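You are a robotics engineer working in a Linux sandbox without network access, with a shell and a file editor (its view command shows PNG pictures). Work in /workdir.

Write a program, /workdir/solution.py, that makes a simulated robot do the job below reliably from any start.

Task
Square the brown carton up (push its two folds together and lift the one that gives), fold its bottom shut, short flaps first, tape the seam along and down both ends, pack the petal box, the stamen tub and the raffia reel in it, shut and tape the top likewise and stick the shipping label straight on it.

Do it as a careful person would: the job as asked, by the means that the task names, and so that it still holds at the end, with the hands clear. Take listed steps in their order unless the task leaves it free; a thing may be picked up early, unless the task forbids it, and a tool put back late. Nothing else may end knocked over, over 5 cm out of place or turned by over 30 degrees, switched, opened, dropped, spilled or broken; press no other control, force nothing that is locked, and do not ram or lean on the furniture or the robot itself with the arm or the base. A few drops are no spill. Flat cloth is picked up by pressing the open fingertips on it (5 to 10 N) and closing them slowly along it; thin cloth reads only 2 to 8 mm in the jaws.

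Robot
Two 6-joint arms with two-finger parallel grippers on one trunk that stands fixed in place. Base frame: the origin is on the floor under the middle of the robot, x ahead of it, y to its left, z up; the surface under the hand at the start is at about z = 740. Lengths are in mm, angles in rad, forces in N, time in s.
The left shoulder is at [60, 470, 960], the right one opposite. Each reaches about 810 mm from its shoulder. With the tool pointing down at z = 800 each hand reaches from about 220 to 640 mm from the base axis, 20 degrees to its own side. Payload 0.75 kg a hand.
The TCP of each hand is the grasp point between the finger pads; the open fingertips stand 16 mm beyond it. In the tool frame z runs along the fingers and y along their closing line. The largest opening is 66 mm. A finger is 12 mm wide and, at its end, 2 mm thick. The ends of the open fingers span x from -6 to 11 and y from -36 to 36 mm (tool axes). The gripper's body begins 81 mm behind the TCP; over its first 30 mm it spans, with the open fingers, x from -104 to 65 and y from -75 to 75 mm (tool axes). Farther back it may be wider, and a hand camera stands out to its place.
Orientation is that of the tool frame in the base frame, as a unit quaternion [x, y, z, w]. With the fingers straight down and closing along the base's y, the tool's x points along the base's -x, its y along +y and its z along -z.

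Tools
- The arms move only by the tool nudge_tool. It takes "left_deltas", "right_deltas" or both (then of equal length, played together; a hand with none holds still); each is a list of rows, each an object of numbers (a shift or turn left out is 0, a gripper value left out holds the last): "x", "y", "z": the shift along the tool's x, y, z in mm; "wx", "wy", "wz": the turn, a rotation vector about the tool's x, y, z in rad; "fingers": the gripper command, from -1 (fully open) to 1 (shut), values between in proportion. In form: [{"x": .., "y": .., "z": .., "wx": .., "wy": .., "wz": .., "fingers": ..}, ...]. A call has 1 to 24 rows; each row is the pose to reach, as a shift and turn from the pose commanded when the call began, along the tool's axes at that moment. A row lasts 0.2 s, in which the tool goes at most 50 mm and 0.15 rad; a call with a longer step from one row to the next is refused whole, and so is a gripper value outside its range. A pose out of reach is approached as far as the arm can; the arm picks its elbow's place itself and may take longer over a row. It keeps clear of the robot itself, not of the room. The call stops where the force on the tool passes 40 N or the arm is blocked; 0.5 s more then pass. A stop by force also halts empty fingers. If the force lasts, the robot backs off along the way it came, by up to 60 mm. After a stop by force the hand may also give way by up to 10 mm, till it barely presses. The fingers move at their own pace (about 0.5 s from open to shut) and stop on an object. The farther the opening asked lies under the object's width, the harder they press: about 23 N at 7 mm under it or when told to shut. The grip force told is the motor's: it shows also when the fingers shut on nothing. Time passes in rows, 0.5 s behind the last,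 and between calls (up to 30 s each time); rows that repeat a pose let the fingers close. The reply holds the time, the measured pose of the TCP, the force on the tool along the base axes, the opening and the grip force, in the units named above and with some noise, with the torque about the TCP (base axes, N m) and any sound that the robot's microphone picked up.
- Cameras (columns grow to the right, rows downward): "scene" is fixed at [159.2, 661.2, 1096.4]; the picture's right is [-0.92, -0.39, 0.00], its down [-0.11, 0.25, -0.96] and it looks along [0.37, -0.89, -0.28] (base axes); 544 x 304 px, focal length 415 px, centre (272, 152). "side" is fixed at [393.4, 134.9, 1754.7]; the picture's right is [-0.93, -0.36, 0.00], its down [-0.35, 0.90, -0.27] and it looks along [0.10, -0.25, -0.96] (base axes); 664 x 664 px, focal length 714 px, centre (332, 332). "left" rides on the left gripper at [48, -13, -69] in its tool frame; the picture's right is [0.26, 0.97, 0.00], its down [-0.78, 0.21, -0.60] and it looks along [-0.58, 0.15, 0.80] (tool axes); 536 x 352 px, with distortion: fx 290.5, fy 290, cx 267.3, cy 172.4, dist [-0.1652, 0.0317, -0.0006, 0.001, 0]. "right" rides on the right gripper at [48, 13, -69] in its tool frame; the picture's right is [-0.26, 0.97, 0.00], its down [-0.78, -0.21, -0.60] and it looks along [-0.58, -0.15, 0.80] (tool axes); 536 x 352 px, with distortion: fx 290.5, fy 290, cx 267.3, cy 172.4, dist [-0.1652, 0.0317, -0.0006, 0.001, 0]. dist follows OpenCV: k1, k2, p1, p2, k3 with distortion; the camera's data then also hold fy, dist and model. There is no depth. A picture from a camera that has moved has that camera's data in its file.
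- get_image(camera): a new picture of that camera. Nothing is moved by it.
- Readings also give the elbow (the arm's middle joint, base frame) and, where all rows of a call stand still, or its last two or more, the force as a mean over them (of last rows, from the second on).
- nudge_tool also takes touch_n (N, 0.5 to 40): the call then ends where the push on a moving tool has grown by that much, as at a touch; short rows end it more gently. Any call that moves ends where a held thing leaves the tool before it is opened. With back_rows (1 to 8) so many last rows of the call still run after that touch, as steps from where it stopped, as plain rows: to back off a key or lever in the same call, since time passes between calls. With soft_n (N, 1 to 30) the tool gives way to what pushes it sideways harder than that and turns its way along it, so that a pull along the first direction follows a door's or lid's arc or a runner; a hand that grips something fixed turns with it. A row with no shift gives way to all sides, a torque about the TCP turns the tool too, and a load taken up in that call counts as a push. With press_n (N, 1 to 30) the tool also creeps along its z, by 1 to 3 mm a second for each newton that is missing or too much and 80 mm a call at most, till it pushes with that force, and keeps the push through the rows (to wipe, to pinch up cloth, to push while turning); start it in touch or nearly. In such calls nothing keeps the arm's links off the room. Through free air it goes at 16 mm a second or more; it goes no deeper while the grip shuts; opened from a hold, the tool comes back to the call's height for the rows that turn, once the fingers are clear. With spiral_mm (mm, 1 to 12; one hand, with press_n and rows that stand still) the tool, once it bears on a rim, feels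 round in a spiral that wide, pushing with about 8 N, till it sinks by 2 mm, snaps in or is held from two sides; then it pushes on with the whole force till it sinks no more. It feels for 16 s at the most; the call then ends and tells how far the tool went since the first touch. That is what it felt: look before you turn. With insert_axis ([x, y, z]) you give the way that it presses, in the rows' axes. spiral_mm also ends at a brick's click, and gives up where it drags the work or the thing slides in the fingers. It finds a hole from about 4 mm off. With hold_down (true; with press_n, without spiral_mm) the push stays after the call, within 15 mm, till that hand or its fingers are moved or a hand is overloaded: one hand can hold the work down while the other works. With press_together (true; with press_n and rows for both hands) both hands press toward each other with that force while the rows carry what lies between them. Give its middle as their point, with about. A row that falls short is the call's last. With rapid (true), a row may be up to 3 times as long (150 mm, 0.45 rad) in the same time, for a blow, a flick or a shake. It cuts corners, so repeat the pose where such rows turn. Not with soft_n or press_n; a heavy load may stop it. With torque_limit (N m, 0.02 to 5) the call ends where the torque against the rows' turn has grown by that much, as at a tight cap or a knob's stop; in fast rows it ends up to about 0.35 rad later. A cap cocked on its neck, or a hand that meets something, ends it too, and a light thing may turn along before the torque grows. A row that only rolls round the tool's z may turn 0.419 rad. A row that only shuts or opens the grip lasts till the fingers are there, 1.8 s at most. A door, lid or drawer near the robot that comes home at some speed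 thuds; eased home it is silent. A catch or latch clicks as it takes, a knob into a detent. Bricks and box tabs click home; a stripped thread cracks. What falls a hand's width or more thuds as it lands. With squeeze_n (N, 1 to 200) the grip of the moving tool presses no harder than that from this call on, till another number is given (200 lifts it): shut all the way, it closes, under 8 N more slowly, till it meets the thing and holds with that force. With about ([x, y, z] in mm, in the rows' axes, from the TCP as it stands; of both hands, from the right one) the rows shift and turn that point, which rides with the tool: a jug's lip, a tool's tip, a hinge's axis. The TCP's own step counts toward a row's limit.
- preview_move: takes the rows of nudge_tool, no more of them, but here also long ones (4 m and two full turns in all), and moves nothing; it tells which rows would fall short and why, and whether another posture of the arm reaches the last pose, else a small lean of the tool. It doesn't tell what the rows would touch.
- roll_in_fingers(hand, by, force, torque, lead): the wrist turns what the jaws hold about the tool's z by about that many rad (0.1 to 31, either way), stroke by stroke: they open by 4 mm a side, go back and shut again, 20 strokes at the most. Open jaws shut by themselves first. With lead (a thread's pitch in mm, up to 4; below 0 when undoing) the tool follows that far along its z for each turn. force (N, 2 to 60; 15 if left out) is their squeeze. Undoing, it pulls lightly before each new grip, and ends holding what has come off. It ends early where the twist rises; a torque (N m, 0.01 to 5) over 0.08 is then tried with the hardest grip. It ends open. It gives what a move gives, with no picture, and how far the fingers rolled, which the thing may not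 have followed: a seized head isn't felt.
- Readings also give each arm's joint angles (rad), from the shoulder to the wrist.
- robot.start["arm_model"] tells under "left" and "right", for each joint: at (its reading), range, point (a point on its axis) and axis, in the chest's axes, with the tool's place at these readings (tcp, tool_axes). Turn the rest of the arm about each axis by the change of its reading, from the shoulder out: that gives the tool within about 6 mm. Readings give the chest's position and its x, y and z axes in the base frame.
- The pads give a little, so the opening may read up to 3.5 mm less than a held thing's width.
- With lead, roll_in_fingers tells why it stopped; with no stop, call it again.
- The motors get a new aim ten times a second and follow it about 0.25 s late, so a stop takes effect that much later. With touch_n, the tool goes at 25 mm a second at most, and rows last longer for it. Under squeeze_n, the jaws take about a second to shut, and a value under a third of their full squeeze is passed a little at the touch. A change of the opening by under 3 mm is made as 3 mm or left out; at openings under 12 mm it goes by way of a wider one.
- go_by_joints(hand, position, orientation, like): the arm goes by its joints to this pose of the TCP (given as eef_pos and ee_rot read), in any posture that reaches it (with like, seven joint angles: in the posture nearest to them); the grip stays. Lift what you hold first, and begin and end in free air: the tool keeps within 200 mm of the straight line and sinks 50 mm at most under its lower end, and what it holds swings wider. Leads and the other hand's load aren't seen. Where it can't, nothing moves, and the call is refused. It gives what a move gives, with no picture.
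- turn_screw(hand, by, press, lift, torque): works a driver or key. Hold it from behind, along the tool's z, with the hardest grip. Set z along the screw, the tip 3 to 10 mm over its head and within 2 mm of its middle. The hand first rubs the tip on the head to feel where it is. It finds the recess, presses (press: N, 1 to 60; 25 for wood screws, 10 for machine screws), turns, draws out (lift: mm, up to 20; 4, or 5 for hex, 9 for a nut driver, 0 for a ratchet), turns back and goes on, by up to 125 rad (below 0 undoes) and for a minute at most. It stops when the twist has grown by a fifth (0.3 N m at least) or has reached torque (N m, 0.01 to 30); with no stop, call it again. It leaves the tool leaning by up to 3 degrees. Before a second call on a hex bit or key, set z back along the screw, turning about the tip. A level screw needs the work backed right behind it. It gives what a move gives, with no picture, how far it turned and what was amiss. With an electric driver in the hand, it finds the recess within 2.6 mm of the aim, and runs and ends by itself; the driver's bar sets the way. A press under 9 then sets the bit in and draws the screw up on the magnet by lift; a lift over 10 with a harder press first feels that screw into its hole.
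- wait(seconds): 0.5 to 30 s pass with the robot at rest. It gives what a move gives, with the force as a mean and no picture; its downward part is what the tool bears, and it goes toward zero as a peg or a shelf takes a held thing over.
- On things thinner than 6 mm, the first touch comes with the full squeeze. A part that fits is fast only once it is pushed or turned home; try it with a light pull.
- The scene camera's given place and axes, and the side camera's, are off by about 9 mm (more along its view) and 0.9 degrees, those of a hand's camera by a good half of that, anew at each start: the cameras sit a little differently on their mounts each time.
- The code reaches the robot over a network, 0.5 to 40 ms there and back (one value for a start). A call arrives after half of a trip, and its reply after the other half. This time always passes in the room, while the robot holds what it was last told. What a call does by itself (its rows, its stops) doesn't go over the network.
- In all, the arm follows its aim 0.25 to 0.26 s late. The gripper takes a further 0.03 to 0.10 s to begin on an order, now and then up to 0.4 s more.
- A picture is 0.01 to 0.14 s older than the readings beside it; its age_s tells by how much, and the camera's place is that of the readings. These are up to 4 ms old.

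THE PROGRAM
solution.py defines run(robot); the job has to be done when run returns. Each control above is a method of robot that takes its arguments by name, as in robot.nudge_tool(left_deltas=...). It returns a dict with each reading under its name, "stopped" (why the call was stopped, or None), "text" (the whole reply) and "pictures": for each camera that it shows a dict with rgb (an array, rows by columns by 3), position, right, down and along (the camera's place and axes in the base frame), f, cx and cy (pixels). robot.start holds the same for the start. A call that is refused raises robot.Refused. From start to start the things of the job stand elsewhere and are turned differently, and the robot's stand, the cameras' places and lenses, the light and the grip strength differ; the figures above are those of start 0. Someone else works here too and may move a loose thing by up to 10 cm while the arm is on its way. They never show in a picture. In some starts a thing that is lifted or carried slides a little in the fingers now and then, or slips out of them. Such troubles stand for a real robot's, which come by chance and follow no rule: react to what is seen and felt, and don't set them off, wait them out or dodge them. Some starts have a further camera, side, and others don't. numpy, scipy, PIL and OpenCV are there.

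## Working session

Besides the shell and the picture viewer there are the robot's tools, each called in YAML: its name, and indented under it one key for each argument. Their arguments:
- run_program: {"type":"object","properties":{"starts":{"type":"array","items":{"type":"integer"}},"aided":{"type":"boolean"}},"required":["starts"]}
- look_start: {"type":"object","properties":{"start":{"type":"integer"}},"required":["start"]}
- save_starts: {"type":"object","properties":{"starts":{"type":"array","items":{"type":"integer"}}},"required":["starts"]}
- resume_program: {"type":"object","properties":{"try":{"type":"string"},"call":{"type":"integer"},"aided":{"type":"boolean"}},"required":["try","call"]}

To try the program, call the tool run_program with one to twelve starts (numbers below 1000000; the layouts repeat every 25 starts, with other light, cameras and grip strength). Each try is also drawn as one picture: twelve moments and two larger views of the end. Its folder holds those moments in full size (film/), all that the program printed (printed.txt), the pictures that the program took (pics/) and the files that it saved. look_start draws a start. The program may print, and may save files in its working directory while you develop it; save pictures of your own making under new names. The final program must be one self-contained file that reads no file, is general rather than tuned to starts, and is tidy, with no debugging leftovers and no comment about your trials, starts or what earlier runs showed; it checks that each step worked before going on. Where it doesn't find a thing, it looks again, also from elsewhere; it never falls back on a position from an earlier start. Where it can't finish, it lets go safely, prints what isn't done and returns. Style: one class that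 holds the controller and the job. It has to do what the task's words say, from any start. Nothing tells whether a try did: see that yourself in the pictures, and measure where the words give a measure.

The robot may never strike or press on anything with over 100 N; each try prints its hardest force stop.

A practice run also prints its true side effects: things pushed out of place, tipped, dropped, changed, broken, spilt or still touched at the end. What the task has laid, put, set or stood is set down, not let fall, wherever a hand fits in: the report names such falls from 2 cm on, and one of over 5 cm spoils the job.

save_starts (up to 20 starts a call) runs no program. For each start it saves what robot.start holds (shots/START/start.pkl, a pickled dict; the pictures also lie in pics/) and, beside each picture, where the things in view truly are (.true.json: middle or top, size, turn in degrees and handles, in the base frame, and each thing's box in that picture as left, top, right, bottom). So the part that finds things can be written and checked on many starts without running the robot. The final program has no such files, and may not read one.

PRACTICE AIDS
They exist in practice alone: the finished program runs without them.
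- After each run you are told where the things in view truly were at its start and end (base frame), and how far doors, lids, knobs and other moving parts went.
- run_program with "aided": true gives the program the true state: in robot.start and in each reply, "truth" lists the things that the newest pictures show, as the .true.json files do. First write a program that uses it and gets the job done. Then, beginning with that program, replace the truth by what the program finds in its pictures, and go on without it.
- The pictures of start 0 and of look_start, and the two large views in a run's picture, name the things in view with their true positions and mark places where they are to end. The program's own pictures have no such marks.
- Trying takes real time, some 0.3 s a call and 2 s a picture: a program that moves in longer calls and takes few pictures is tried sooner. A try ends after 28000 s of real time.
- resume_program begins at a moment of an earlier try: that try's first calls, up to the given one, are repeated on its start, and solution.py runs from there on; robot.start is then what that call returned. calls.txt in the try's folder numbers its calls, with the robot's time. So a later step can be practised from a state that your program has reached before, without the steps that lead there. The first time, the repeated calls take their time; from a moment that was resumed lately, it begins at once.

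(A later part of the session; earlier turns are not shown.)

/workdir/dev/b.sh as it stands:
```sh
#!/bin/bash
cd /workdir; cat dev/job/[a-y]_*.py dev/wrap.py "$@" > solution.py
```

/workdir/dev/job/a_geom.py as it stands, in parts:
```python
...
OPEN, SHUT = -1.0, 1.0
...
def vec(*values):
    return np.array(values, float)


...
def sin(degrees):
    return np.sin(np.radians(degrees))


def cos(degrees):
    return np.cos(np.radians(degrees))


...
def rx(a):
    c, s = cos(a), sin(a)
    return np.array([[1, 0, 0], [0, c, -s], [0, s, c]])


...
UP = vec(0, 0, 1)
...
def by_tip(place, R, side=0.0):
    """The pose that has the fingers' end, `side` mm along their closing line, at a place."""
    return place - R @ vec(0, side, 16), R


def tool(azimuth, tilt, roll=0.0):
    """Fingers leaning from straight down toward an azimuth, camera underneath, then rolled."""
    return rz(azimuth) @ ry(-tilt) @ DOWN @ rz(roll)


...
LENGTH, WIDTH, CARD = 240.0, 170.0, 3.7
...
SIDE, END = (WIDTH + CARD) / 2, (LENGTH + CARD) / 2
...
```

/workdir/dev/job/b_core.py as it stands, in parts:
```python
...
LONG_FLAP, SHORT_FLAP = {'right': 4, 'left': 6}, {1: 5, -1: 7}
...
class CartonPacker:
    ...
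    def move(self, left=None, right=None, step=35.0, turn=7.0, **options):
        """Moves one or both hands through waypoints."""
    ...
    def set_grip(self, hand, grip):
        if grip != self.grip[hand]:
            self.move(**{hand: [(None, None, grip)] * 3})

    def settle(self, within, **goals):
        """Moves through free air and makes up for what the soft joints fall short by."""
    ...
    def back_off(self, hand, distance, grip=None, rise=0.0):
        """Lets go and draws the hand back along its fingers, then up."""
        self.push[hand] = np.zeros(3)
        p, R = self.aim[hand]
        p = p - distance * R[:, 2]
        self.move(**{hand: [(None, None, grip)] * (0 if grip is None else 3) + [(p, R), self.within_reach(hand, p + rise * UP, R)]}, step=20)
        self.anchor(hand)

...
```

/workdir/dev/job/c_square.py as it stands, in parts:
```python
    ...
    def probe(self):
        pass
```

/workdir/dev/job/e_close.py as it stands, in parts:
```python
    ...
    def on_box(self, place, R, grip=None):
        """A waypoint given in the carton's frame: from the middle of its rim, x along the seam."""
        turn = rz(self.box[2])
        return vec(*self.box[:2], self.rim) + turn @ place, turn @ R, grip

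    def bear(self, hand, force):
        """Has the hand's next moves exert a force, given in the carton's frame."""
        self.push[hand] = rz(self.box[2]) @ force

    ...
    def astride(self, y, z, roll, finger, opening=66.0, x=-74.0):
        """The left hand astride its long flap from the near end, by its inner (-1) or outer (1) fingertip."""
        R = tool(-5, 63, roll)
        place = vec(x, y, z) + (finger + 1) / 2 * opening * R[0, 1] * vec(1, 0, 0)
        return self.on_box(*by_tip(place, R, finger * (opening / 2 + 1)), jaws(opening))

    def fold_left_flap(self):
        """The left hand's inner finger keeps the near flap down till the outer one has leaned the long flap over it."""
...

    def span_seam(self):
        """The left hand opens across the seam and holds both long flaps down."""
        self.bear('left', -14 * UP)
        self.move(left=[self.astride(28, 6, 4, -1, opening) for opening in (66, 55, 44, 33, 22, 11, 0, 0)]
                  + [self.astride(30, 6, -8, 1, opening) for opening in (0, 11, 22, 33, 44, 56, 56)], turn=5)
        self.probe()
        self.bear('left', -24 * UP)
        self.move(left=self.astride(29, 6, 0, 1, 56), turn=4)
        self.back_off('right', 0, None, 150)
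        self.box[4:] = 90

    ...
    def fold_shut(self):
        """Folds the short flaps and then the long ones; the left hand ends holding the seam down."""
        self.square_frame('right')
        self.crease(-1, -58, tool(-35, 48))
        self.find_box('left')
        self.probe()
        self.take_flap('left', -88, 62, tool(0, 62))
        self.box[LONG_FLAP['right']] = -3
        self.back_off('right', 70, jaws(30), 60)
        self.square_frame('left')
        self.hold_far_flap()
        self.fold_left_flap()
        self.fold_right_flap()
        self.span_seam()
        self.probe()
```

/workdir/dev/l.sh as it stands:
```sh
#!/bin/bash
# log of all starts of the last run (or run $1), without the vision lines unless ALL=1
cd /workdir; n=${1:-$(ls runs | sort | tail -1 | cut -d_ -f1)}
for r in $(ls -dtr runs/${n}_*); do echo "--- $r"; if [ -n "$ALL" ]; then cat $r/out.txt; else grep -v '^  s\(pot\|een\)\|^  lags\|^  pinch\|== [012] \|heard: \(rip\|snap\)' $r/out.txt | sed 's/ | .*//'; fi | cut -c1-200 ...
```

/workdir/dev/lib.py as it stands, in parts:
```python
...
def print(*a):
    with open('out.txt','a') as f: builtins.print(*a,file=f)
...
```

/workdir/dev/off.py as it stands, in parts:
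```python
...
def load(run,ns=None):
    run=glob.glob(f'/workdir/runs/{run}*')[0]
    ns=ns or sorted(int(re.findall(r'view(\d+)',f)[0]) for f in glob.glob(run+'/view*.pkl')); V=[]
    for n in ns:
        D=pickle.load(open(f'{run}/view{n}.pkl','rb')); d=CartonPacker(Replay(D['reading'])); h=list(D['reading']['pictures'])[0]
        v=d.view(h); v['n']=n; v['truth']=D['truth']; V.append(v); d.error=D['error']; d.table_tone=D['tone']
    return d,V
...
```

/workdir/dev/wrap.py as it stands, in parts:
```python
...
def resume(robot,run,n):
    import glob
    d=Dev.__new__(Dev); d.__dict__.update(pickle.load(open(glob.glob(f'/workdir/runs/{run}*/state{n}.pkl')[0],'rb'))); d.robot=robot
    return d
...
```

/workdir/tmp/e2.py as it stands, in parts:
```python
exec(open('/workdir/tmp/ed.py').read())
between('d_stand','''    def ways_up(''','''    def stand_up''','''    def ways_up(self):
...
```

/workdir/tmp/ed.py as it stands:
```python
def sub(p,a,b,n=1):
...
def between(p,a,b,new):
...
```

View /workdir/tmp/a.png

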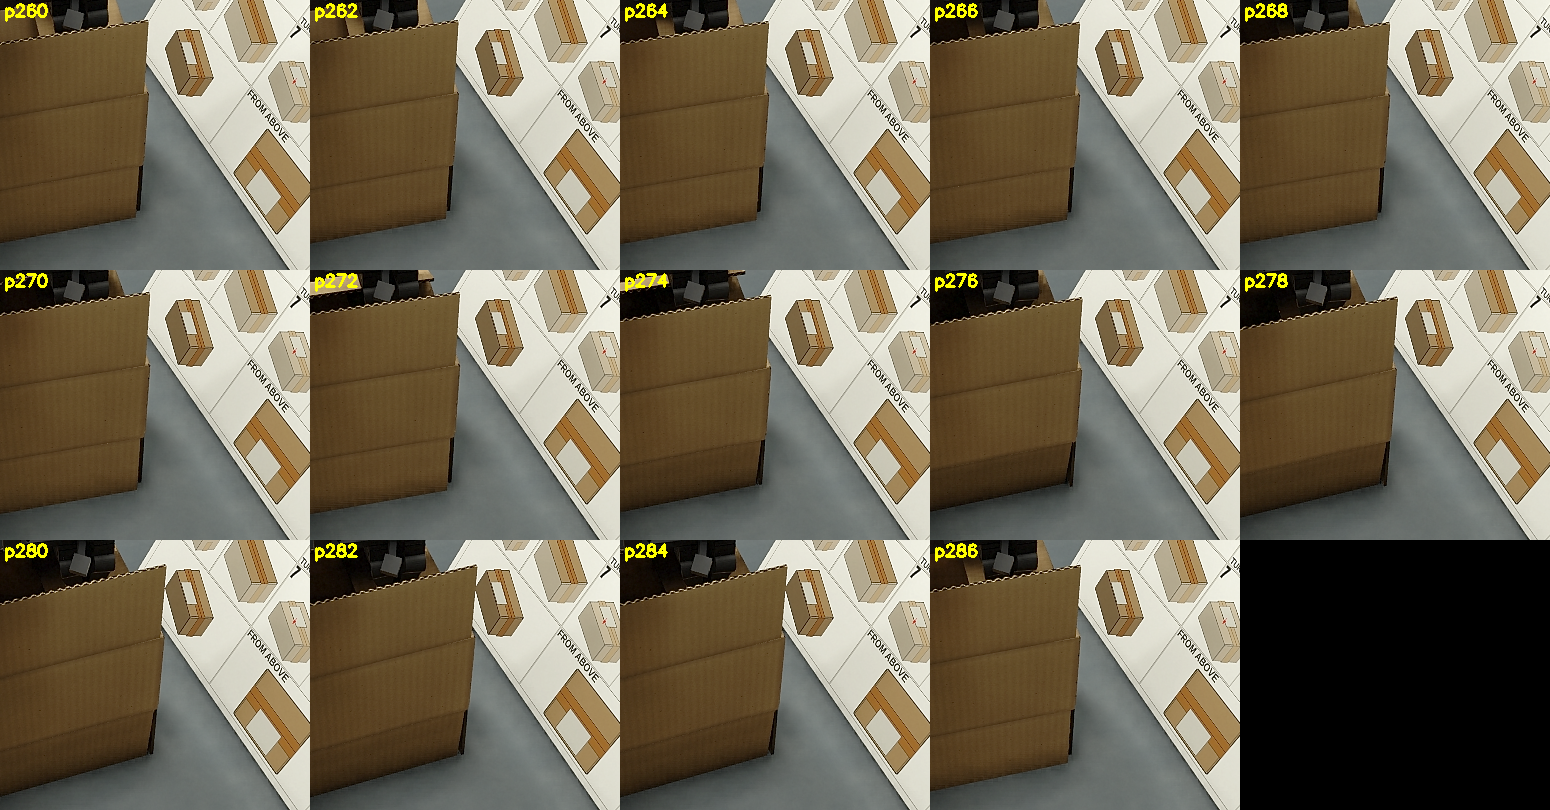

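```bash
cd /workdir; for r in 103 104 105; do echo "--- $r"; cat runs/${r}_*/out.txt | cut -c1-170 | tail -32; done; grep -A12 "def fold_left_flap" runs/104*/solution.py
```

```text
--- 103
[875] l p=368,-41,874 e=2,5,-1 F=0,7,4 r p=472,-175,853 e=-3,2,-1 F=2,1,4 w 88 B 90 90 ? 90 T 0 1 97 69 (387,-227,792 158 90)
[877] l p=365,-46,852 e=0,2,1 F=-2,6,6 r p=472,-175,851 e=-3,2,-3 F=1,0,5 w 88 B 90 90 ? 90 T 0 1 97 97 (387,-227,792 158 90)
[879] l p=368,-60,867 e=-2,-1,2 F=0,1,6 r p=472,-175,851 e=-3,2,-3 F=0,0,4 w 88 B 90 90 ? 90 T 0 8 98 97 (387,-227,792 158 90)
[881] l p=370,-74,878 e=3,3,3 F=0,11,8 r p=472,-175,850 e=-3,2,-4 F=0,-2,3 w 88 B 90 90 ? 90 T 0 27 98 92 (385,-230,792 156 90)
[883] l p=356,-97,879 e=-1,-1,6 F=0,12,7 r p=471,-176,849 e=-4,1,-6 F=-1,-2,4 w 88 B 90 ? ? 90 T 0 20 99 88 (393,-255,792 165 90)
[885] l p=345,-112,869 e=0,1,2 F=0,11,6 w=66.1 r p=471,-176,849 e=-4,1,-6 F=-1,-2,3 w 88 B ? 90 ? 90 T 0 13 99 88 (400,-269,793 172 90)
[887] l p=341,-110,856 e=2,4,-6 F=0,0,4 r p=471,-176,849 e=-4,1,-6 F=-1,-1,4 w 88 B ? 90 ? 90 T 0 10 99 88 (400,-269,793 172 90)
[889] l p=337,-106,849 e=-1,7,-14 F=2,-7,2 r p=471,-176,849 e=-4,1,-6 F=0,-2,4 w 88 B ? 90 ? 90 T 0 10 99 94 (400,-269,793 172 90)
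[891] l p=356,-43,832 e=-3,6,-14 F=2,-5,6 r p=469,-173,848 e=-7,4,-6 F=-2,1,4 w 88 B 90 90 ? 90 T 0 -6 102 105 (373,-262,793 163 90)
  TEXT 895 ['stopped in row 3 (right hand): the force on the tool passed its limit at 43 N (the readings are from after the stop); the commanded pose is now the me']
[895] r p=344,-244,948 e=0,0,0 F=-2,-2,4 
  TEXT 897 ['stopped in row 2 (right hand): the force on the tool passed its limit at 42 N (the readings are from after the stop); the commanded pose is now the me']
[897] r p=344,-243,949 e=0,0,0 F=-4,-3,5 
  TEXT 899 ['stopped in row 3 (right hand): the force on the tool passed its limit at 40 N (the readings are from after the stop); the commanded pose is now the me']
[899] r p=349,-239,947 e=0,0,0 F=4,3,-1 
[900] l p=358,-39,829 e=-1,10,-18 F=0,1,1 r p=349,-239,947 e=0,0,0 F=4,3,-1 w 88 B 90 90 ? 90 T 1 -0 60 109 (385,-247,793 165 90)
  TEXT 901 ['stopped in row 9 (right hand): the force on the tool passed its limit at 40 N (the readings are from after the stop); the commanded pose is now the me']
[901] r p=371,-190,945 e=0,0,0 F=3,4,2 
[902] l p=363,-36,828 e=3,13,-18 F=0,3,3 r p=371,-190,945 e=0,0,0 F=3,4,2 w 88 B 90 90 ? 90 T 2 -0 60 109 (409,-196,792 170 90)
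  TEXT 903 ['stopped in row 6 (right hand): the force on the tool passed its limit at 40 N (the readings are from after the stop); the commanded pose is now the me']
[903] r p=380,-183,946 e=0,0,0 F=0,0,2 
[904] l p=368,-31,828 e=9,18,-19 F=0,3,4 r p=380,-183,946 e=0,0,0 F=0,0,2 w 89 B 90 90 ? 90 T 4 -0 60 109 (418,-190,792 172 90)
  TEXT 905 ['stopped in row 6 (right hand): the force on the tool passed its limit at 41 N (the readings are from after the stop); the commanded pose is now the me']
[905] r p=383,-181,945 e=0,0,0 F=-2,-1,2 
[906] l p=370,-29,827 e=11,20,-19 F=0,3,2 r p=383,-181,945 e=0,0,0 F=-2,-1,2 w 89 B 90 90 ? 90 T 4 -0 60 109 (422,-187,792 173 90)
  TEXT 907 ['stopped in row 6 (right hand): the force on the tool passed its limit at 42 N (the readings are from after the stop); the commanded pose is now the me']
[907] r p=387,-178,945 e=0,0,0 F=1,0,3 
[908] l p=373,-26,828 e=13,22,-18 F=0,2,3 r p=387,-178,945 e=0,0,0 F=1,0,3 w 90 B 90 90 90 90 T 4 -0 60 110 (426,-184,792 174 90)
  TEXT 909 ['stopped in row 21 (left hand): the force on the tool passed its limit at 40 N (the readings are from after the stop); the commanded pose is now the me']
[909] l p=400,-56,846 e=0,0,0 F=0,0,0 w=62.9 
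[910] l p=400,-56,846 e=0,0,0 F=0,0,0 w=62.9 r p=399,-194,948 e=12,-16,4 F=2,-4,1 w 92 B 90 90 90 90 T 8 -1 60 99 (438,-211,798 173 92)
[913] l p=340,-105,843 e=-1,5,-14 F=-2,9,6 r p=398,-191,1108 e=0,0,0 F=1,0,-4 w 92 B 90 90 ? 90 T -0 -1 60 106 (394,-264,792 177 90)
--- 104
[875] l p=361,-40,875 e=0,3,-1 F=0,-1,4 r p=472,-175,853 e=-3,2,-1 F=1,0,5 w 88 B 90 90 ? 90 T 0 1 97 65 (387,-227,792 158 90)
[877] l p=352,-38,850 e=2,5,-2 F=2,-2,8 r p=472,-175,851 e=-3,2,-3 F=1,0,5 w 88 B 90 90 ? 90 T 0 1 97 102 (387,-227,793 158 90)
[879] l p=354,-51,868 e=1,1,3 F=3,-2,10 r p=472,-175,851 e=-3,2,-3 F=-1,-1,5 w 88 B 90 90 ? 90 T 0 4 98 97 (387,-226,793 158 90)
[881] l p=352,-69,877 e=2,4,4 F=-2,15,21 r p=472,-175,851 e=-3,2,-3 F=-1,-1,3 w 88 B 90 90 ? 90 T 0 31 98 94 (386,-227,792 158 90)
[883] l p=349,-79,876 e=4,4,5 F=-2,18,21 r p=471,-176,850 e=-4,1,-5 F=-1,-2,4 w 88 B 90 ? ? 90 T 0 31 98 93 (390,-236,792 160 90)
[885] l p=344,-89,875 e=4,4,6 F=-1,17,21 r p=472,-176,850 e=-4,1,-5 F=-1,-1,3 w 88 B 90 ? ? 90 T 0 28 98 94 (394,-245,792 164 90)
[887] l p=339,-97,870 e=4,4,6 F=0,16,20 r p=472,-177,850 e=-3,0,-5 F=0,-1,3 w 88 B ? ? ? 90 T 0 23 98 96 (398,-254,792 168 90)
[889] l p=335,-103,862 e=4,4,4 F=-1,15,19 r p=472,-177,850 e=-3,0,-5 F=-1,-2,4 w 88 B ? ? ? 90 T 0 16 98 99 (403,-263,792 172 90)
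[891] l p=335,-106,852 e=1,6,-7 F=-1,10,8 r p=472,-177,850 e=-3,1,-5 F=0,-1,3 w 88 B ? ? ? 90 T 0 13 98 105 (404,-266,792 173 90)
[893] l p=339,-105,850 e=1,8,-13 F=-2,7,4 r p=472,-177,849 e=-3,0,-6 F=-1,-3,4 w 88 B ? ? ? 90 T 0 13 98 90 (404,-266,792 173 90)
[895] l p=357,-43,833 e=-3,6,-13 F=3,-8,6 r p=469,-173,849 e=-7,4,-6 F=-2,0,4 w 88 B 90 90 ? 90 T 0 -6 101 106 (374,-261,793 163 90)
  TEXT 899 ['stopped in row 3 (right hand): the force on the tool passed its limit at 44 N (the readings are from after the stop); the commanded pose is now the me']
[899] r p=344,-245,946 e=0,0,0 F=-2,-2,3 
  TEXT 901 ['stopped in row 3 (right hand): the force on the tool passed its limit at 46 N (the readings are from after the stop); the commanded pose is now the me']
[901] r p=345,-244,946 e=0,0,0 F=0,0,1 
[904] l p=360,-37,828 e=1,11,-18 F=2,0,1 r p=361,-206,946 e=9,0,25 F=-10,-18,26 w 88 B 90 90 ? 90 T 1 1 59 108 (398,-214,792 167 90)
  TEXT 905 ['stopped in row 4 (right hand): the force on the tool passed its limit at 40 N (the readings are from after the stop); the commanded pose is now the me']
[905] r p=368,-191,945 e=0,0,0 F=2,3,2 
[906] l p=362,-35,828 e=3,13,-18 F=-2,3,2 r p=368,-191,945 e=0,0,0 F=2,3,2 w 88 B 90 90 ? 90 T 2 1 59 109 (406,-198,792 168 90)
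  TEXT 907 ['stopped in row 6 (right hand): the force on the tool passed its limit at 40 N (the readings are from after the stop); the commanded pose is now the me']
[907] r p=380,-183,945 e=0,0,0 F=2,3,2 
[908] l p=370,-30,829 e=10,19,-17 F=-1,3,3 w=66.1 r p=380,-183,945 e=0,0,0 F=2,3,2 w 89 B 90 90 ? 90 T 3 1 59 109 (418,-190,792 171 90)
  TEXT 909 ['stopped in row 6 (right hand): the force on the tool passed its limit at 41 N (the readings are from after the stop); the commanded pose is now the me']
[909] r p=383,-181,944 e=0,0,0 F=0,0,3 
[910] l p=372,-27,828 e=13,22,-18 F=0,1,2 w=66.1 r p=383,-181,944 e=0,0,0 F=0,0,3 w 89 B 90 90 ? 90 T 3 1 59 110 (422,-187,792 171 90)
  TEXT 911 ['stopped in row 6 (right hand): the force on the tool passed its limit at 42 N (the readings are from after the stop); the commanded pose is now the me']
[911] r p=386,-178,944 e=0,0,0 F=-1,-2,3 
[912] l p=375,-25,828 e=15,24,-18 F=-1,3,2 r p=386,-178,944 e=0,0,0 F=-1,-2,3 w 89 B 90 90 ? 90 T 3 1 59 110 (426,-184,792 172 90)
  TEXT 913 ['stopped in row 15 (left hand): the force on the tool passed its limit at 40 N (the readings are from after the stop); the commanded pose is now the me']
[913] l p=408,-25,845 e=0,0,0 F=-1,4,3 w=3.8 
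[914] l p=408,-25,845 e=0,0,0 F=-1,4,3 w=3.8 r p=399,-193,947 e=13,-15,3 F=-1,-2,1 w 92 B 90 90 ? 90 T 7 -1 59 98 (435,-208,792 172 90)
[917] l p=339,-106,842 e=-2,5,-14 F=0,10,6 r p=398,-191,1106 e=0,0,0 F=0,0,-4 w 92 B 90 90 ? 90 T 0 -1 59 106 (386,-264,792 177 90)
--- 105
[873] l p=370,-38,904 e=2,3,-3 F=1,-9,-3 r p=473,-175,853 e=-3,2,-1 F=1,1,5 w 88 B 90 90 ? 90 T 0 1 96 53 (387,-227,792 158 90)
[875] l p=362,-40,876 e=1,3,0 F=1,-2,4 r p=472,-175,853 e=-3,2,-1 F=1,0,5 w 88 B 90 90 ? 90 T 0 1 97 65 (387,-227,792 158 90)
[877] l p=352,-40,849 e=2,6,-3 F=2,-1,8 r p=472,-175,851 e=-3,2,-3 F=1,1,5 w 88 B 90 90 ? 90 T 0 1 97 104 (387,-227,793 158 90)
[879] l p=355,-55,868 e=4,3,3 F=1,2,14 r p=472,-175,851 e=-3,2,-3 F=0,-1,4 w 88 B 90 90 ? 90 T 0 7 98 97 (387,-227,793 158 90)
[881] l p=353,-69,877 e=3,3,4 F=-1,6,16 r p=471,-175,851 e=-4,2,-4 F=-1,-2,3 w 88 B 90 90 ? 90 T 0 30 98 93 (386,-227,792 157 90)
[883] l p=351,-73,874 e=5,5,3 F=-1,8,16 r p=471,-175,850 e=-4,2,-5 F=0,-2,5 w 88 B 90 90 ? 90 T 0 43 98 92 (386,-227,792 157 90)
[885] l p=349,-76,871 e=7,4,3 F=0,6,16 r p=471,-175,850 e=-4,2,-5 F=-1,0,4 w 88 B 90 90 ? 90 T 0 52 98 92 (386,-227,792 157 90)
[887] l p=348,-76,865 e=8,5,2 F=1,2,14 r p=471,-175,850 e=-4,2,-5 F=0,0,4 w 88 B 90 90 ? 90 T 0 60 99 92 (386,-227,792 157 90)
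[889] l p=347,-77,862 e=9,4,3 F=5,0,15 r p=471,-175,850 e=-4,2,-5 F=-1,0,4 w 88 B 90 90 ? 90 T 0 68 99 92 (386,-227,792 157 90)
[891] l p=346,-79,867 e=11,7,4 F=4,6,9 w=33.3 r p=471,-176,849 e=-4,2,-6 F=0,0,3 w 88 B 90 90 ? 90 T 0 60 99 90 (386,-227,792 157 90)
[893] l p=344,-89,868 e=7,6,5 F=0,9,10 w=43.8 r p=471,-176,849 e=-4,2,-6 F=0,-2,4 w 88 B 90 90 ? 90 T 0 61 99 90 (386,-231,792 159 90)
[895] l p=343,-97,867 e=6,6,4 F=-1,12,9 w=54.8 r p=471,-176,848 e=-4,1,-6 F=-1,-3,3 w 88 B 90 90 ? 90 T 0 66 99 90 (387,-232,792 159 90)
[897] l p=342,-106,866 e=4,5,4 F=-4,14,12 r p=472,-177,848 e=-4,0,-6 F=-1,-3,2 w 88 B 90 90 ? 90 T 0 70 100 89 (389,-235,792 160 90)
[899] l p=340,-110,864 e=3,3,2 F=-1,8,9 r p=472,-177,848 e=-4,0,-6 F=-1,-1,4 w 88 B 90 90 ? 90 T 0 87 100 90 (389,-235,792 160 90)
[901] l p=339,-111,865 e=2,1,3 F=0,-5,12 r p=472,-177,848 e=-4,0,-6 F=0,-2,4 w 88 B 90 90 ? 90 T 0 90 100 90 (389,-235,792 160 90)
[903] l p=361,-46,849 e=1,2,3 F=0,-1,15 r p=471,-177,848 e=-4,0,-6 F=0,-2,3 w 88 B 90 90 ? 90 T 0 90 100 90 (388,-234,792 160 90)
[908] l p=361,-46,849 e=2,2,3 F=2,-3,16 r p=351,-207,921 e=-1,0,0 F=-7,-11,2 w 88 B 90 90 ? 90 T 18 90 90 90 (388,-234,793 160 90)
[910] l p=361,-46,848 e=1,3,2 F=2,-2,17 r p=359,-184,906 e=-1,-1,-1 F=-6,-10,3 w 88 B 90 90 ? 90 T 42 90 90 90 (388,-234,793 160 90)
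[912] l p=361,-46,848 e=1,3,2 F=3,-4,16 r p=365,-168,884 e=-1,0,-2 F=-7,-9,6 w 88 B 90 90 ? 90 T 70 90 90 90 (388,-234,793 160 90)
[914] l p=361,-46,848 e=1,3,2 F=4,-3,14 r p=367,-163,868 e=-1,0,-1 F=-3,-6,8 w 88 B 90 90 ? 90 T 87 90 90 90 (388,-234,792 160 90)
[916] l p=361,-46,848 e=1,3,2 F=3,-5,15 r p=368,-163,864 e=0,0,3 F=-4,-6,17 w 88 B 90 90 ? 90 T 90 90 90 90 (388,-234,792 160 90)
[918] l p=344,-105,863 e=4,4,3 F=0,9,14 r p=368,-163,864 e=0,0,4 F=-6,-8,20 w 88 B 90 90 ? 90 T 90 90 90 90 (388,-234,792 160 90)
[921] l p=343,-109,861 e=2,1,4 F=-1,4,21 r p=366,-160,1010 e=0,0,0 F=0,1,-4 w 88 B 90 90 ? 90 T 90 90 90 90 (388,-234,792 160 90)
    def fold_left_flap(self):
        """The left hand's inner finger keeps the near flap down till the outer one has leaned the long flap over it."""
        self.set_grip('left', OPEN)
        for station, x, force in (((40, 56, 0, -1), -74, (0, 0)), ((36, 25, 0, -1), -80, (0, 3)), ((33, 1, 0, -1), -90, (0, 8)),
                                  ((32, -3, 35, -1), -92, (2, 16)), ((22, -4, 60, -1), -92, (4, 20)), ((8, -4, 55, -1), -92, (4, 20)),
                                  ((-6, -4, 47, -1), -92, (4, 20)), ((-20, -4, 36, -1), -92, (4, 20)), ((-32, -4, 22, -1), -90, (3, 18)),
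                                  ((30, 10, 4, 1), -82, (1, 12)), ((30, 6, -12, 1), -74, (0, 12))):
            self.bear('left', -vec(0, *force))
            self.move(left=self.astride(*station, x=x), step=8, turn=5)
            self.probe()
        self.bear('left', -16 * UP)
        self.move(left=[self.astride(30, 6, -12, 1, opening) for opening in (55, 44, 33, 22, 11, 0)]
                  + [self.astride(28, 6, 3, -1, opening) for opening in (0, 11, 22, 33, 44, 55, 66, 66)]
```

```bash
cd /workdir; cat tmp/ed.py; python3 - <<'E'
exec(open('/workdir/tmp/ed.py').read())
between('e_close.py','    def fold_left_flap(self):','    def span_seam(self):','''    def on_long_flap(self, side, along, angle, R, gap=3.0):
        """Shut fingers on the outer face of the left (1) or right (-1) long flap."""
        place = vec(along, side * SIDE, 0) + rx(side * angle) @ vec(0, side * (CARD / 2 + gap), 68 - angle / 10)
        return self.on_box(*by_tip(place, R), SHUT)

    def press_long_flap(self, side, along, R, *stations):
        """The right hand folds a long flap in, through stations of angle and force."""
        for angle, force in stations:
            self.bear('right', -force * vec(0, side * cos(angle), sin(angle)))
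            self.move(right=self.on_long_flap(side, along, angle, R), step=8)
            self.probe()

    def lean_left_flap(self):
        """The left hand's inner finger keeps the near flap down while the outer one leans the long flap over it."""
        self.set_grip('left', OPEN)
        for y, z, roll, opening, x, force in ((40, 56, 0, 66, -74, 0), (36, 25, 0, 66, -80, 3), (30, 1, 0, 66, -90, 8),
                                              (26, -3, 35, 66, -92, 13), (24, -4, 62, 66, -92, 16), (24, -4, 72, 56, -92, 16),
                                              (24, -4, 76, 45, -92, 16), (24, -4, 78, 34, -92, 16), (24, -4, 78, 23, -92, 15)):
            self.bear('left', -force * UP)
            self.move(left=self.astride(y, z, roll, -1, opening, x), step=8, turn=5)
        self.probe()

    def flatten_left_flap(self):
        """The right hand takes the leaning flap over and presses it flat; the left one then holds it and its wall."""
        p, R = self.aim['right']
        self.push['right'] = np.zeros(3)
        self.move(right=(p + 65 * UP, R), step=15)
        self.settle(2, right=self.on_long_flap(1, 30, 68, R, 22))
        self.press_long_flap(1, 30, R, (68, 4))
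        self.push['left'] = np.zeros(3)
        self.move(left=[self.astride(24, 4, 78, -1, 32, -92), self.astride(24, 14, 78, -1, 32, -132)], step=8)
        self.probe()
        self.press_long_flap(1, 30, R, (80, 7), (90, 14))
        self.move(left=[self.astride(30, 45, 70, -1, 50, -125), self.astride(42, 45, -20, -1, 66, -80)], step=20)
        self.settle(2, left=self.astride(42, 14, -20, -1))
        self.move(left=self.astride(32, 13, -20, -1), step=6)
        self.probe()
        self.bear('left', -16 * UP)
        self.move(left=self.astride(32, 6, -20, -1), step=4)
        self.probe()
        self.back_off('right', 0, None, 150)

    def fold_right_flap(self):
        """The right hand pushes its long flap over, against the left hand's outer finger behind the other wall."""
        R = tool(90, 40)
        p, axes, _ = self.on_long_flap(-1, -42, self.box[LONG_FLAP['right']], R, 25)
        self.move(right=(p + (self.rim + 150 - p[2]) * UP, axes))
        self.settle(2, right=(p, axes))
        self.press_long_flap(-1, -42, R, (15, 2), (40, 3), (65, 6), (82, 9), (90, 13))

''')
sub('e_close.py','        self.fold_left_flap()\n','        self.lean_left_flap()\n        self.flatten_left_flap()\n')
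E
cat > dev/r1.py <<'E'
def main(robot):
    d=resume(robot,'119_start8',255); d.probe(); d.lean_left_flap(); d.flatten_left_flap(); d.fold_right_flap(); d.span_seam(); d.probe()
E
bash dev/b.sh dev/r1.py; sed -n 250,258p runs/119_start8/calls.txt | cut -c1-150; ls runs/119_start8/state25*
```

```text
def sub(p,a,b,n=1):
    p='/workdir/dev/job/'+p.removesuffix('.py')+'.py'; s=open(p).read(); assert a in s,(p,a); open(p,'w').write(s.replace(a,b) if n==0 else s.replace(a,b,n))
def between(p,a,b,new):
    p='/workdir/dev/job/'+p.removesuffix('.py')+'.py'; s=open(p).read(); i=s.index(a); j=s.index(b,i) if b else len(s); open(p,'w').write(s[:i]+new+s[j:])
250 269.9 s get_image
251 270.9 s nudge_tool
252 270.9 s get_image
253 271.8 s nudge_tool
254 271.8 s get_image
255 273.3 s nudge_tool
256 274.4 s nudge_tool
257 274.4 s get_image
258 275.8 s nudge_tool
runs/119_start8/state250.pkl
runs/119_start8/state251.pkl
runs/119_start8/state252.pkl
runs/119_start8/state253.pkl
runs/119_start8/state254.pkl
runs/119_start8/state255.pkl
runs/119_start8/state256.pkl
runs/119_start8/state257.pkl
runs/119_start8/state258.pkl
runs/119_start8/state259.pkl
```

```bash
cd /workdir; sed -i 's/255/254/' dev/r1.py; bash dev/b.sh dev/r1.py; python3 dev/mock.py 119_start8 254 2>&1 | tail -5
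```

```text
mock ok
```

resume_program:
  try: "119_start8"
  call: 254
  aided: true

```text
start 8: the program ran to its end; ended at 326 s after 52 calls; force stops 0; side effects: carton back bottom is still touched; carton front bottom is still touched; picture: runs/120_start8/film.png
truly, at the start (base frame, mm): brown carton middle [395.0, -196.0, 742.0], turned -91.0 degrees; petal box middle [302.0, 76.0, 760.0], turned -77.0 degrees; brown carton inside top [351.0, -195.0, 828.0], turned -91.0 degrees; stamen tub middle [408.0, 180.0, 769.0], turned -94.0 degrees; raffia reel middle [400.0, 84.0, 765.0], turned -88.0 degrees; shipping label middle [535.0, 145.0, 815.0], turned -112.0 degrees; brown carton left wall middle [396.0, -161.0, 749.0], turned to 2.0 degrees (shut 90.0, open 0.0); brown carton left bottom flap middle [306.0, -159.0, 749.0], turned to 0.0 degrees (shut 90.0, open 0.0); brown carton front bottom flap middle [301.0, -194.0, 742.0], turned to 0.0 degrees (shut 90.0, open 0.0); brown carton back wall middle [392.0, -366.0, 752.0], turned to 178.0 degrees (shut 90.0, open 0.0); brown carton left top flap middle [486.0, -162.0, 749.0], turned to 0.0 degrees (shut 90.0, open 0.0); brown carton back bottom flap middle [299.0, -364.0, 752.0], turned to 0.0 degrees (shut 90.0, open 0.0); brown carton front top flap middle [489.0, -197.0, 742.0], turned to 0.0 degrees (shut 90.0, open 0.0); brown carton right wall middle [392.0, -401.0, 745.0], turned to 2.0 degrees (shut 90.0, open 0.0); brown carton back top flap middle [486.0, -367.0, 752.0], turned to 0.0 degrees (shut 90.0, open 0.0); brown carton right bottom flap middle [302.0, -399.0, 745.0], turned to -0.0 degrees (shut 90.0, open 0.0)
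truly, at the end (base frame, mm): brown carton middle [450.0, -53.0, 876.0], turned 158.0 degrees; petal box middle [302.0, 76.0, 760.0], turned -77.0 degrees; brown carton inside top [418.0, -134.0, 921.0], turned 158.0 degrees; stamen tub middle [408.0, 180.0, 769.0], turned -94.0 degrees; raffia reel middle [368.0, 109.0, 765.0], turned -29.0 degrees; shipping label middle [535.0, 145.0, 815.0], turned -112.0 degrees; brown carton right bottom flap middle [344.0, -105.0, 923.0], turned to 90.0 degrees (shut 90.0, open 0.0); brown carton right wall middle [304.0, -88.0, 876.0], turned to 89.4 degrees (shut 90.0, open 0.0); brown carton front bottom flap middle [434.0, -93.0, 927.0], turned to 90.3 degrees (shut 90.0, open 0.0); brown carton back bottom flap middle [400.0, -174.0, 927.0], turned to 90.3 degrees (shut 90.0, open 0.0); brown carton back wall middle [384.0, -214.0, 876.0], turned to 90.6 degrees (shut 90.0, open 0.0); brown carton left bottom flap middle [490.0, -162.0, 923.0], turned to 90.0 degrees (shut 90.0, open 0.0); brown carton right top flap middle [304.0, -88.0, 786.0], turned to -0.0 degrees (shut 90.0, open 0.0); brown carton front top flap middle [449.0, -55.0, 783.0], turned to 2.4 degrees (shut 90.0, open 0.0); brown carton back top flap middle [384.0, -214.0, 783.0], turned to -0.9 degrees (shut 90.0, open 0.0); brown carton left wall middle [530.0, -179.0, 876.0], turned to 89.4 degrees (shut 90.0, open 0.0)
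truly, parts that move: brown carton left wall turns from 90 (shut) to 0 (open) degrees: 2 at the start, 2 to 89.4 on the way, 89.4 at the end; brown carton left bottom flap turns from 90 (shut) to 0 (open) degrees: 0 at the start, 0 to 98.4 on the way, 90 at the end; brown carton front bottom flap turns from 90 (shut) to 0 (open) degrees: 0 at the start, -2.7 to 90.3 on the way, 90.3 at the end; brown carton back wall turns from 90 (shut) to 0 (open) degrees: 178 at the start, 90.6 to 178 on the way, 90.6 at the end; brown carton left top flap turns from 90 (shut) to 0 (open) degrees: 0 at the start, 0 to 0 on the way, 0 at the end; brown carton back bottom flap turns from 90 (shut) to 0 (open) degrees: 0 at the start, -3.2 to 90.3 on the way, 90.3 at the end; brown carton front top flap turns from 90 (shut) to 0 (open) degrees: 0 at the start, 0 to 2.5 on the way, 2.4 at the end; brown carton right wall turns from 90 (shut) to 0 (open) degrees: 2 at the start, 2 to 89.4 on the way, 89.4 at the end
```

```bash
cd /workdir; ALL=1 bash dev/l.sh
```

```text
--- runs/120_start8
[255] l p=369,-28,990 e=-1,0,1 F=0,4,-1 w=2.3 r p=471,-171,940 e=-4,3,1 F=1,2,6 w 88 B 2 1 94 50 T 1 0 0 ? (454,-53,877 160 90)
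[266] l p=346,-71,945 e=9,4,4 F=7,-7,20 r p=471,-171,936 e=-4,2,-2 F=-2,-2,3 w 89 B 71 -0 98 92 T ? -0 0 -0 (453,-54,876 159 90)
[271] l p=344,-71,945 e=7,4,4 F=5,-8,17 r p=460,-122,970 e=1,-2,0 F=10,9,7 w 89 B 72 -0 89 92 T 1 ? 0 -0 (451,-55,877 159 90)
[273] l p=304,-60,958 e=1,1,-6 F=2,-10,-2 r p=459,-121,971 e=-1,-2,0 F=3,4,4 w 89 B 70 -0 89 88 T 1 ? 0 -0 (449,-55,876 158 90)
[275] l p=302,-60,958 e=0,0,-6 F=2,-10,-3 r p=458,-125,955 e=0,-2,-4 F=8,7,6 w 89 B 84 -0 89 89 T 1 ? 0 -0 (449,-55,876 158 90)
[277] l p=303,-60,958 e=0,1,-6 F=2,-8,-3 r p=457,-126,947 e=-1,-2,-1 F=7,7,12 w 89 B 90 -0 90 90 T 1 ? 0 -0 (449,-55,876 158 90)
[282] l p=359,-44,939 e=-2,-1,1 F=-2,9,1 r p=458,-126,948 e=0,-2,-1 F=4,5,12 w 89 B 90 -0 90 90 T 1 ? 0 -0 (449,-55,876 158 90)
[284] l p=358,-45,933 e=-3,-2,3 F=0,1,15 w=66.1 r p=458,-127,947 e=0,-3,-1 F=4,3,10 w 89 B 90 -0 90 90 T 1 ? 0 -0 (449,-56,876 158 90)
[293] l p=358,-45,933 e=-2,-1,3 F=-1,5,17 r p=351,-203,1005 e=0,-2,-1 F=-6,-10,0 w 89 B 90 15 90 90 T 1 1 ? -0 (449,-55,876 158 90)
[295] l p=358,-44,933 e=-2,-1,3 F=-2,5,18 r p=360,-180,990 e=0,-3,-2 F=-6,-11,1 w 89 B 90 40 90 90 T 1 0 ? -0 (449,-55,876 158 90)
[297] l p=358,-44,933 e=-2,-1,3 F=0,4,17 r p=367,-165,969 e=1,-2,-1 F=-4,-10,4 w 89 B 90 66 90 90 T 1 0 ? -0 (449,-55,876 158 90)
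[299] l p=358,-44,933 e=-2,-1,3 F=-1,2,16 w=66.1 r p=368,-161,951 e=0,-3,-2 F=4,-2,9 w 89 B 90 88 90 90 T 1 0 ? -0 (449,-55,876 158 90)
[301] l p=358,-44,933 e=-2,-1,3 F=-2,5,17 r p=369,-160,948 e=1,-2,3 F=-1,-6,18 w 89 B 90 90 90 90 T 2 0 ? -0 (449,-54,876 158 90)
[303] l p=342,-102,948 e=2,1,4 F=0,10,14 r p=369,-159,948 e=1,-1,3 F=3,-3,19 w 89 B 90 90 90 90 T 2 -1 ? -0 (450,-53,876 158 90)
[306] l p=340,-105,945 e=-1,0,4 F=-1,7,20 r p=366,-155,1092 e=0,0,0 F=0,0,-5 w 89 B 90 90 90 90 T 2 -1 ? -0 (450,-53,876 158 90)
```

```bash
cd /workdir; cat runs/118_start7/out.txt | cut -c1-200 | tail -12; ls runs/118_start7/film | tail -4; cat tmp/ideal.py; python3 - <<'E'
import pickle
L=pickle.load(open('/workdir/tmp/layouts.pkl','rb')); print(type(L)); print(L[7])
E
```

```text
  spot petal box [314. 172. -90.] 0.72
  seen pink [314.4 169.1 -91.1] [0.4 0.8 0.6] 70 14
== 1 survey [79] t=80 w 2 B 0 0 0 -0 T ? ? 0 ? (458,-187,742 -89 0) | reel 391,57,765 -75 | tub 453,169,769 -104 | box 320,163,760 -93 | label 567,79,815 -70 | gun 469,-548,769 -7
== 2 clear_goods [81] t=81 w 2 B ? 0 ? -0 T ? ? ? ? (458,-187,742 -89 0) | reel 391,57,765 -75 | tub 453,169,769 -104 | box 320,163,760 -93 | label 567,79,815 -70 | gun 469,-548,769 -7
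  TEXT 86 ['stopped in row 2 (right hand): the force on the tool passed its limit at 40 N (the readings are from after the stop); the commanded pose is now the me']
[86] l p=452,-48,765 e=0,0,0 F=3,-3,-1 r p=459,-482,777 e=0,0,0 F=3,0,-4 
== 3 square [86] t=88 w 2 B ? 0 0 -0 T ? 0 0 -0 (458,-187,742 -89 0) | reel 391,57,765 -75 | tub 453,169,769 -104 | box 320,163,760 -93 | label 567,79,815 -70 | gun 486,-569,769 -7
TRACE RuntimeError('an arm was stopped on its way') 
   square: self.open_out(rise) 
   open_out: self.settle(0.8, **self.folds(self.lying, 0, 2, 4, 2)) 
   settle: self.move(**goals, step=10) 
   check_stop: raise RuntimeError('an arm was stopped on its way')
08_70s.png
09_75s.png
10_87s.png
11_88s.png
"""kinematic dry run of the whole job with ideal sight: reach and room per step"""
exec(open('/workdir/dev/off.py').read())
import time
L=pickle.load(open('/workdir/tmp/layouts.pkl','rb')); EDGE={0:346,1:254,5:298,16:250,2:258,3:346,4:250}
START=pickle.load(open('/workdir/shots/9/start.pkl','rb'))
log=lambda *a:None
class Bot:
    class Refused(Exception): pass
    start={k:v for k,v in START.items() if k!='pictures'}
class Ideal(CartonPacker):
    def __init__(s,k,seed=0,edge=None):
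        CartonPacker.__init__(s,Bot); s.rng=np.random.default_rng(seed); s.noise=1.0*(seed>0); s.rec=[]; s.anchor=lambda *a:None; s.reading.update(text='heard: rip snap',stopped=None)
        T=L[k]; xc,yc=T['brown carton']['centre'][:2]; s.lying=vec(xc,yc,wrap(T['brown carton']['yaw']+90),2); s.edge=edge or EDGE.get(k,350 if xc>495 else 300 if xc>450 else 250)
        s.true={n:vec(*T[n]['centre'][:2],wrap(T[n]['yaw'],180)) for n in GOODS}; s.true['label']=vec(*T['shipping label']['centre'][:2],T['shipping label']['yaw']+90)
        g=GUNS[k]; s.true['tape gun']=vec(*g)
        for h in HANDS: s.error[h]=s.noise*ERROR_SPREAD*s.rng.normal(size=15)*0.7
    def call(s,name,**kw): return s.reading
    def pose(s,h): return s.aim[h] if h in s.aim else CartonPacker.pose(s,h)
    def calibrate(s): s.park(*HANDS)
    def view(s,h): return None
    def sight(s,name,views,radius):
        if name in s.true: s.things[name]=s.true.pop(name)
        return True
    def spot_flat_carton(s,v): return s.lying[:3]
    def measure(s,views,colour,model,guesses,spread):
        g=np.array(guesses,float,ndmin=2)[0].copy()
        if model is lying_solids: g[3]=s.corner; g[:3]+=s.noise*s.rng.normal(size=3)*(3,3,1)
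        elif colour=='card': g[:3]+=s.noise*s.rng.uniform(-1,1,3)*(7,7,2.5)
        return g
    corner=2
    def gprobe(s): pass
    def drag_carton(s,place): CartonPacker.drag_carton(s,place); s.lying[:2]=place
    def break_open(s,rise): s.corner=68; return True
    def opening(s,h): return 66 if s.grip[h]<0 else 22
    def holds(s,h): return True
    def lower(s,hand,most,stride=4): p,R=s.aim[hand]; s.move(**{hand:(p-most/2*UP,R)}); return True
    def note(s,h,q):
        f=sys._getframe(2)
        while f.f_code.co_name in('move','both','settle','travel','rows','set_grip','back_off','look_from','park','<listcomp>','roll_to'): f=f.f_back
        s.rec.append((f.f_code.co_name,h,q))
    def travel(s,h,*a,**k): CartonPacker.travel(s,h,*a,**k); s.note(h,s.joints[h])
    def rows(s,*a):
        rows=CartonPacker.rows(s,*a)
        for r in rows:
            for h,st in r.items(): s.note(h,st['joints'])
        return rows
    def report(s,limit=0.065):
        worst={}
        for f,h,q in s.rec:
            r=q-s.error[h][:6]; m={'elbow':q[2]-0.35,'limit':min((r-LOWEST).min(),(HIGHEST-r).min()),'wrist':abs(q[4])}
            for kind,v in m.items():
                if v<limit: worst[f,h[0],kind]=min(v,worst.get((f,h[0],kind),9))
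        s.rec=[]; return worst
GUNS={}
for k in range(25):
    ts=[t for n in (k,k+25) for f in glob.glob(f'/workdir/shots/{n}/pics/*.true.json') for t in (lambda j:j if isinstance(j,list) else j.get('things',[]))(__import__('json').load(open(f))) if t['name']=='red tape gun']
    xc,yc=L[k]['brown carton']['centre'][:2]
    GUNS[k]=(*(vec(*ts[0]['centre'][:2])+rz(ts[0]['yaw'])[:2,:2]@(44,14.7)),ts[0]['yaw']) if ts else (xc+110,yc-400,0)
GUNS.update({0:(672,-559,-13),1:(626,-611,0)})
def play(k,seed=0,edge=None,first=0,last=99):
    d=Ideal(k,seed,edge); o=[]
    for n,step in enumerate(f for _,fs in d.steps() for f in fs):
        if n>last: break
        try: step()
        except RuntimeError as e:
            o.append(f'{n}:FAIL '+'>'.join(f.name for f in traceback.extract_tb(e.__traceback__)[1:] if f.name not in('move','rows','stations'))+' '+str(e)[-17:]); break
        finally: o+=[f'{n}:{f}.{h}.{kind}={v:.2f}' for (f,h,kind),v in d.report().items()]
    return d,o
if __name__=='__main__':
    for k in (map(int,sys.argv[2:]) if sys.argv[2:] else range(25)):
        d,o=play(k,int(sys.argv[1])); print(k,I(d.work),I(GUNS[k]),*o)
<class 'dict'>
{'brown carton': {'name': 'brown carton', 'centre': [458.0, -187.0, 742.0], 'size': [240.0, 101.0, 4.0], 'yaw': -89.0, 'tilt': 0, 'foot_top_z': [740.0, 743.0], 'box': [7, 52, 125, 101]}, 'petal box': {'name': 'petal box', 'centre': [320.0, 163.0, 760.0], 'size': [120.0, 52.0, 40.0], 'yaw': -93.0, 'tilt': 0, 'foot_top_z': [740.0, 780.0], 'box': [243, 19, 348, 90]}, 'brown carton inside': {'name': 'brown carton inside', 'top': [413.0, -187.0, 828.0], 'size': [228.0, 158.0], 'yaw': -89.0}, 'stamen tub': {'name': 'stamen tub', 'centre': [453.0, 169.0, 769.0], 'size': [53.0, 53.0, 58.0], 'yaw': -104.0, 'tilt': 0, 'foot_top_z': [740.0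, 798.0], 'box': [256, 120, 292, 168]}, 'raffia reel': {'name': 'raffia reel', 'centre': [391.0, 57.0, 765.0], 'size': [48.0, 48.0, 51.0], 'yaw': -75.0, 'tilt': 0, 'foot_top_z': [740.0, 791.0], 'box': [181, 66, 224, 115]}, 'shipping label': {'name': 'shipping label', 'centre': [567.0, 79.0, 815.0], 'size': [76.0, 114.0, 0.0], 'yaw': -70.0, 'tilt': 0, 'foot_top_z': [814.0, 816.0], 'box': [168, 177, 233, 234]}, 'brown carton left bottom flap': {'name': 'brown carton left bottom flap', 'centre': [368.0, -153.0, 749.0], 'handles': [[333.0, -180.0, 750.0]], 'moves': 'turns', 'axis': [0.01, -1.0, 0.03], 'pivot': [411.0, -152.0, 749.0], 'now': 0.0, 'shut_open': [90.0, 0.0], 'box': [-9, -11, 126, 92]}, 'brown carton front bottom flap': {'name': 'brown carton front bottom flap', 'centre': [364.0, -188.0, 742.0], 'handles': [[329.0, -149.0, 742.0]], 'moves': 'turns', 'axis': [-0.01, 1.0, 0.0], 'pivot': [407.0, -187.0, 742.0], 'now': 0.0, 'shut_open': [90.0, 0.0], 'box': [-17, -18, 128, 89]}, 'brown carton left wall': {'name': 'brown carton left wall', 'centre': [458.0, -152.0, 749.0], 'moves': 'turns', 'axis': [-1.0, -0.01, 0.0], 'pivot': [459.0, -237.0, 750.0], 'now': 2.0, 'shut_open': [90.0, 0.0], 'box': [9, 56, 123, 109]}, 'brown carton back bottom flap': {'name': 'brown carton back bottom flap', 'centre': [366.0, -358.0, 752.0], 'handles': [[332.0, -397.0, 752.0]], 'moves': 'turns', 'axis': [0.01, -1.0, 0.0], 'pivot': [409.0, -357.0, 752.0], 'now': 0.0, 'shut_open': [90.0, 0.0], 'box': [-15, -1, 18, 68]}, 'brown carton right bottom flap': {'name': 'brown carton right bottom flap', 'centre': [370.0, -393.0, 745.0], 'handles': [[335.0, -366.0, 744.0]], 'moves': 'turns', 'axis': [-0.01, 1.0, -0.03], 'pivot': [413.0, -392.0, 745.0], 'now': -0.0, 'shut_open': [90.0, 0.0]}, 'brown carton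 back wall': {'name': 'brown carton back wall', 'centre': [460.0, -357.0, 752.0], 'moves': 'turns', 'axis': [-1.0, -0.01, 0.0], 'pivot': [461.0, -477.0, 750.0], 'now': 178.0, 'shut_open': [90.0, 0.0], 'box': [-18, 58, 25, 114]}, 'brown carton left top flap': {'name': 'brown carton left top flap', 'centre': [548.0, -151.0, 749.0], 'handles': [[582.0, -150.0, 749.0]], 'moves': 'turns', 'axis': [-0.01, 1.0, -0.03], 'pivot': [504.0, -151.0, 749.0], 'now': 0.0, 'shut_open': [90.0, 0.0]}, 'brown carton front top flap': {'name': 'brown carton front top flap', 'centre': [552.0, -186.0, 742.0], 'handles': [[587.0, -185.0, 742.0]], 'moves': 'turns', 'axis': [0.01, -1.0, 0.0], 'pivot': [509.0, -186.0, 742.0], 'now': 0.0, 'shut_open': [90.0, 0.0]}, 'brown carton right wall': {'name': 'brown carton right wall', 'centre': [460.0, -392.0, 745.0], 'moves': 'turns', 'axis': [-1.0, -0.01, 0.0], 'pivot': [459.0, -307.0, 743.0], 'now': 2.0, 'shut_open': [90.0, 0.0]}, 'label feeder': {'name': 'label feeder', 'centre': [592.0, 88.0, 777.0], 'size': [120.0, 118.0, 75.0], 'yaw': -70.0, 'tilt': 0, 'foot_top_z': [740.0, 815.0], 'box': [162, 164, 248, 244]}}
```

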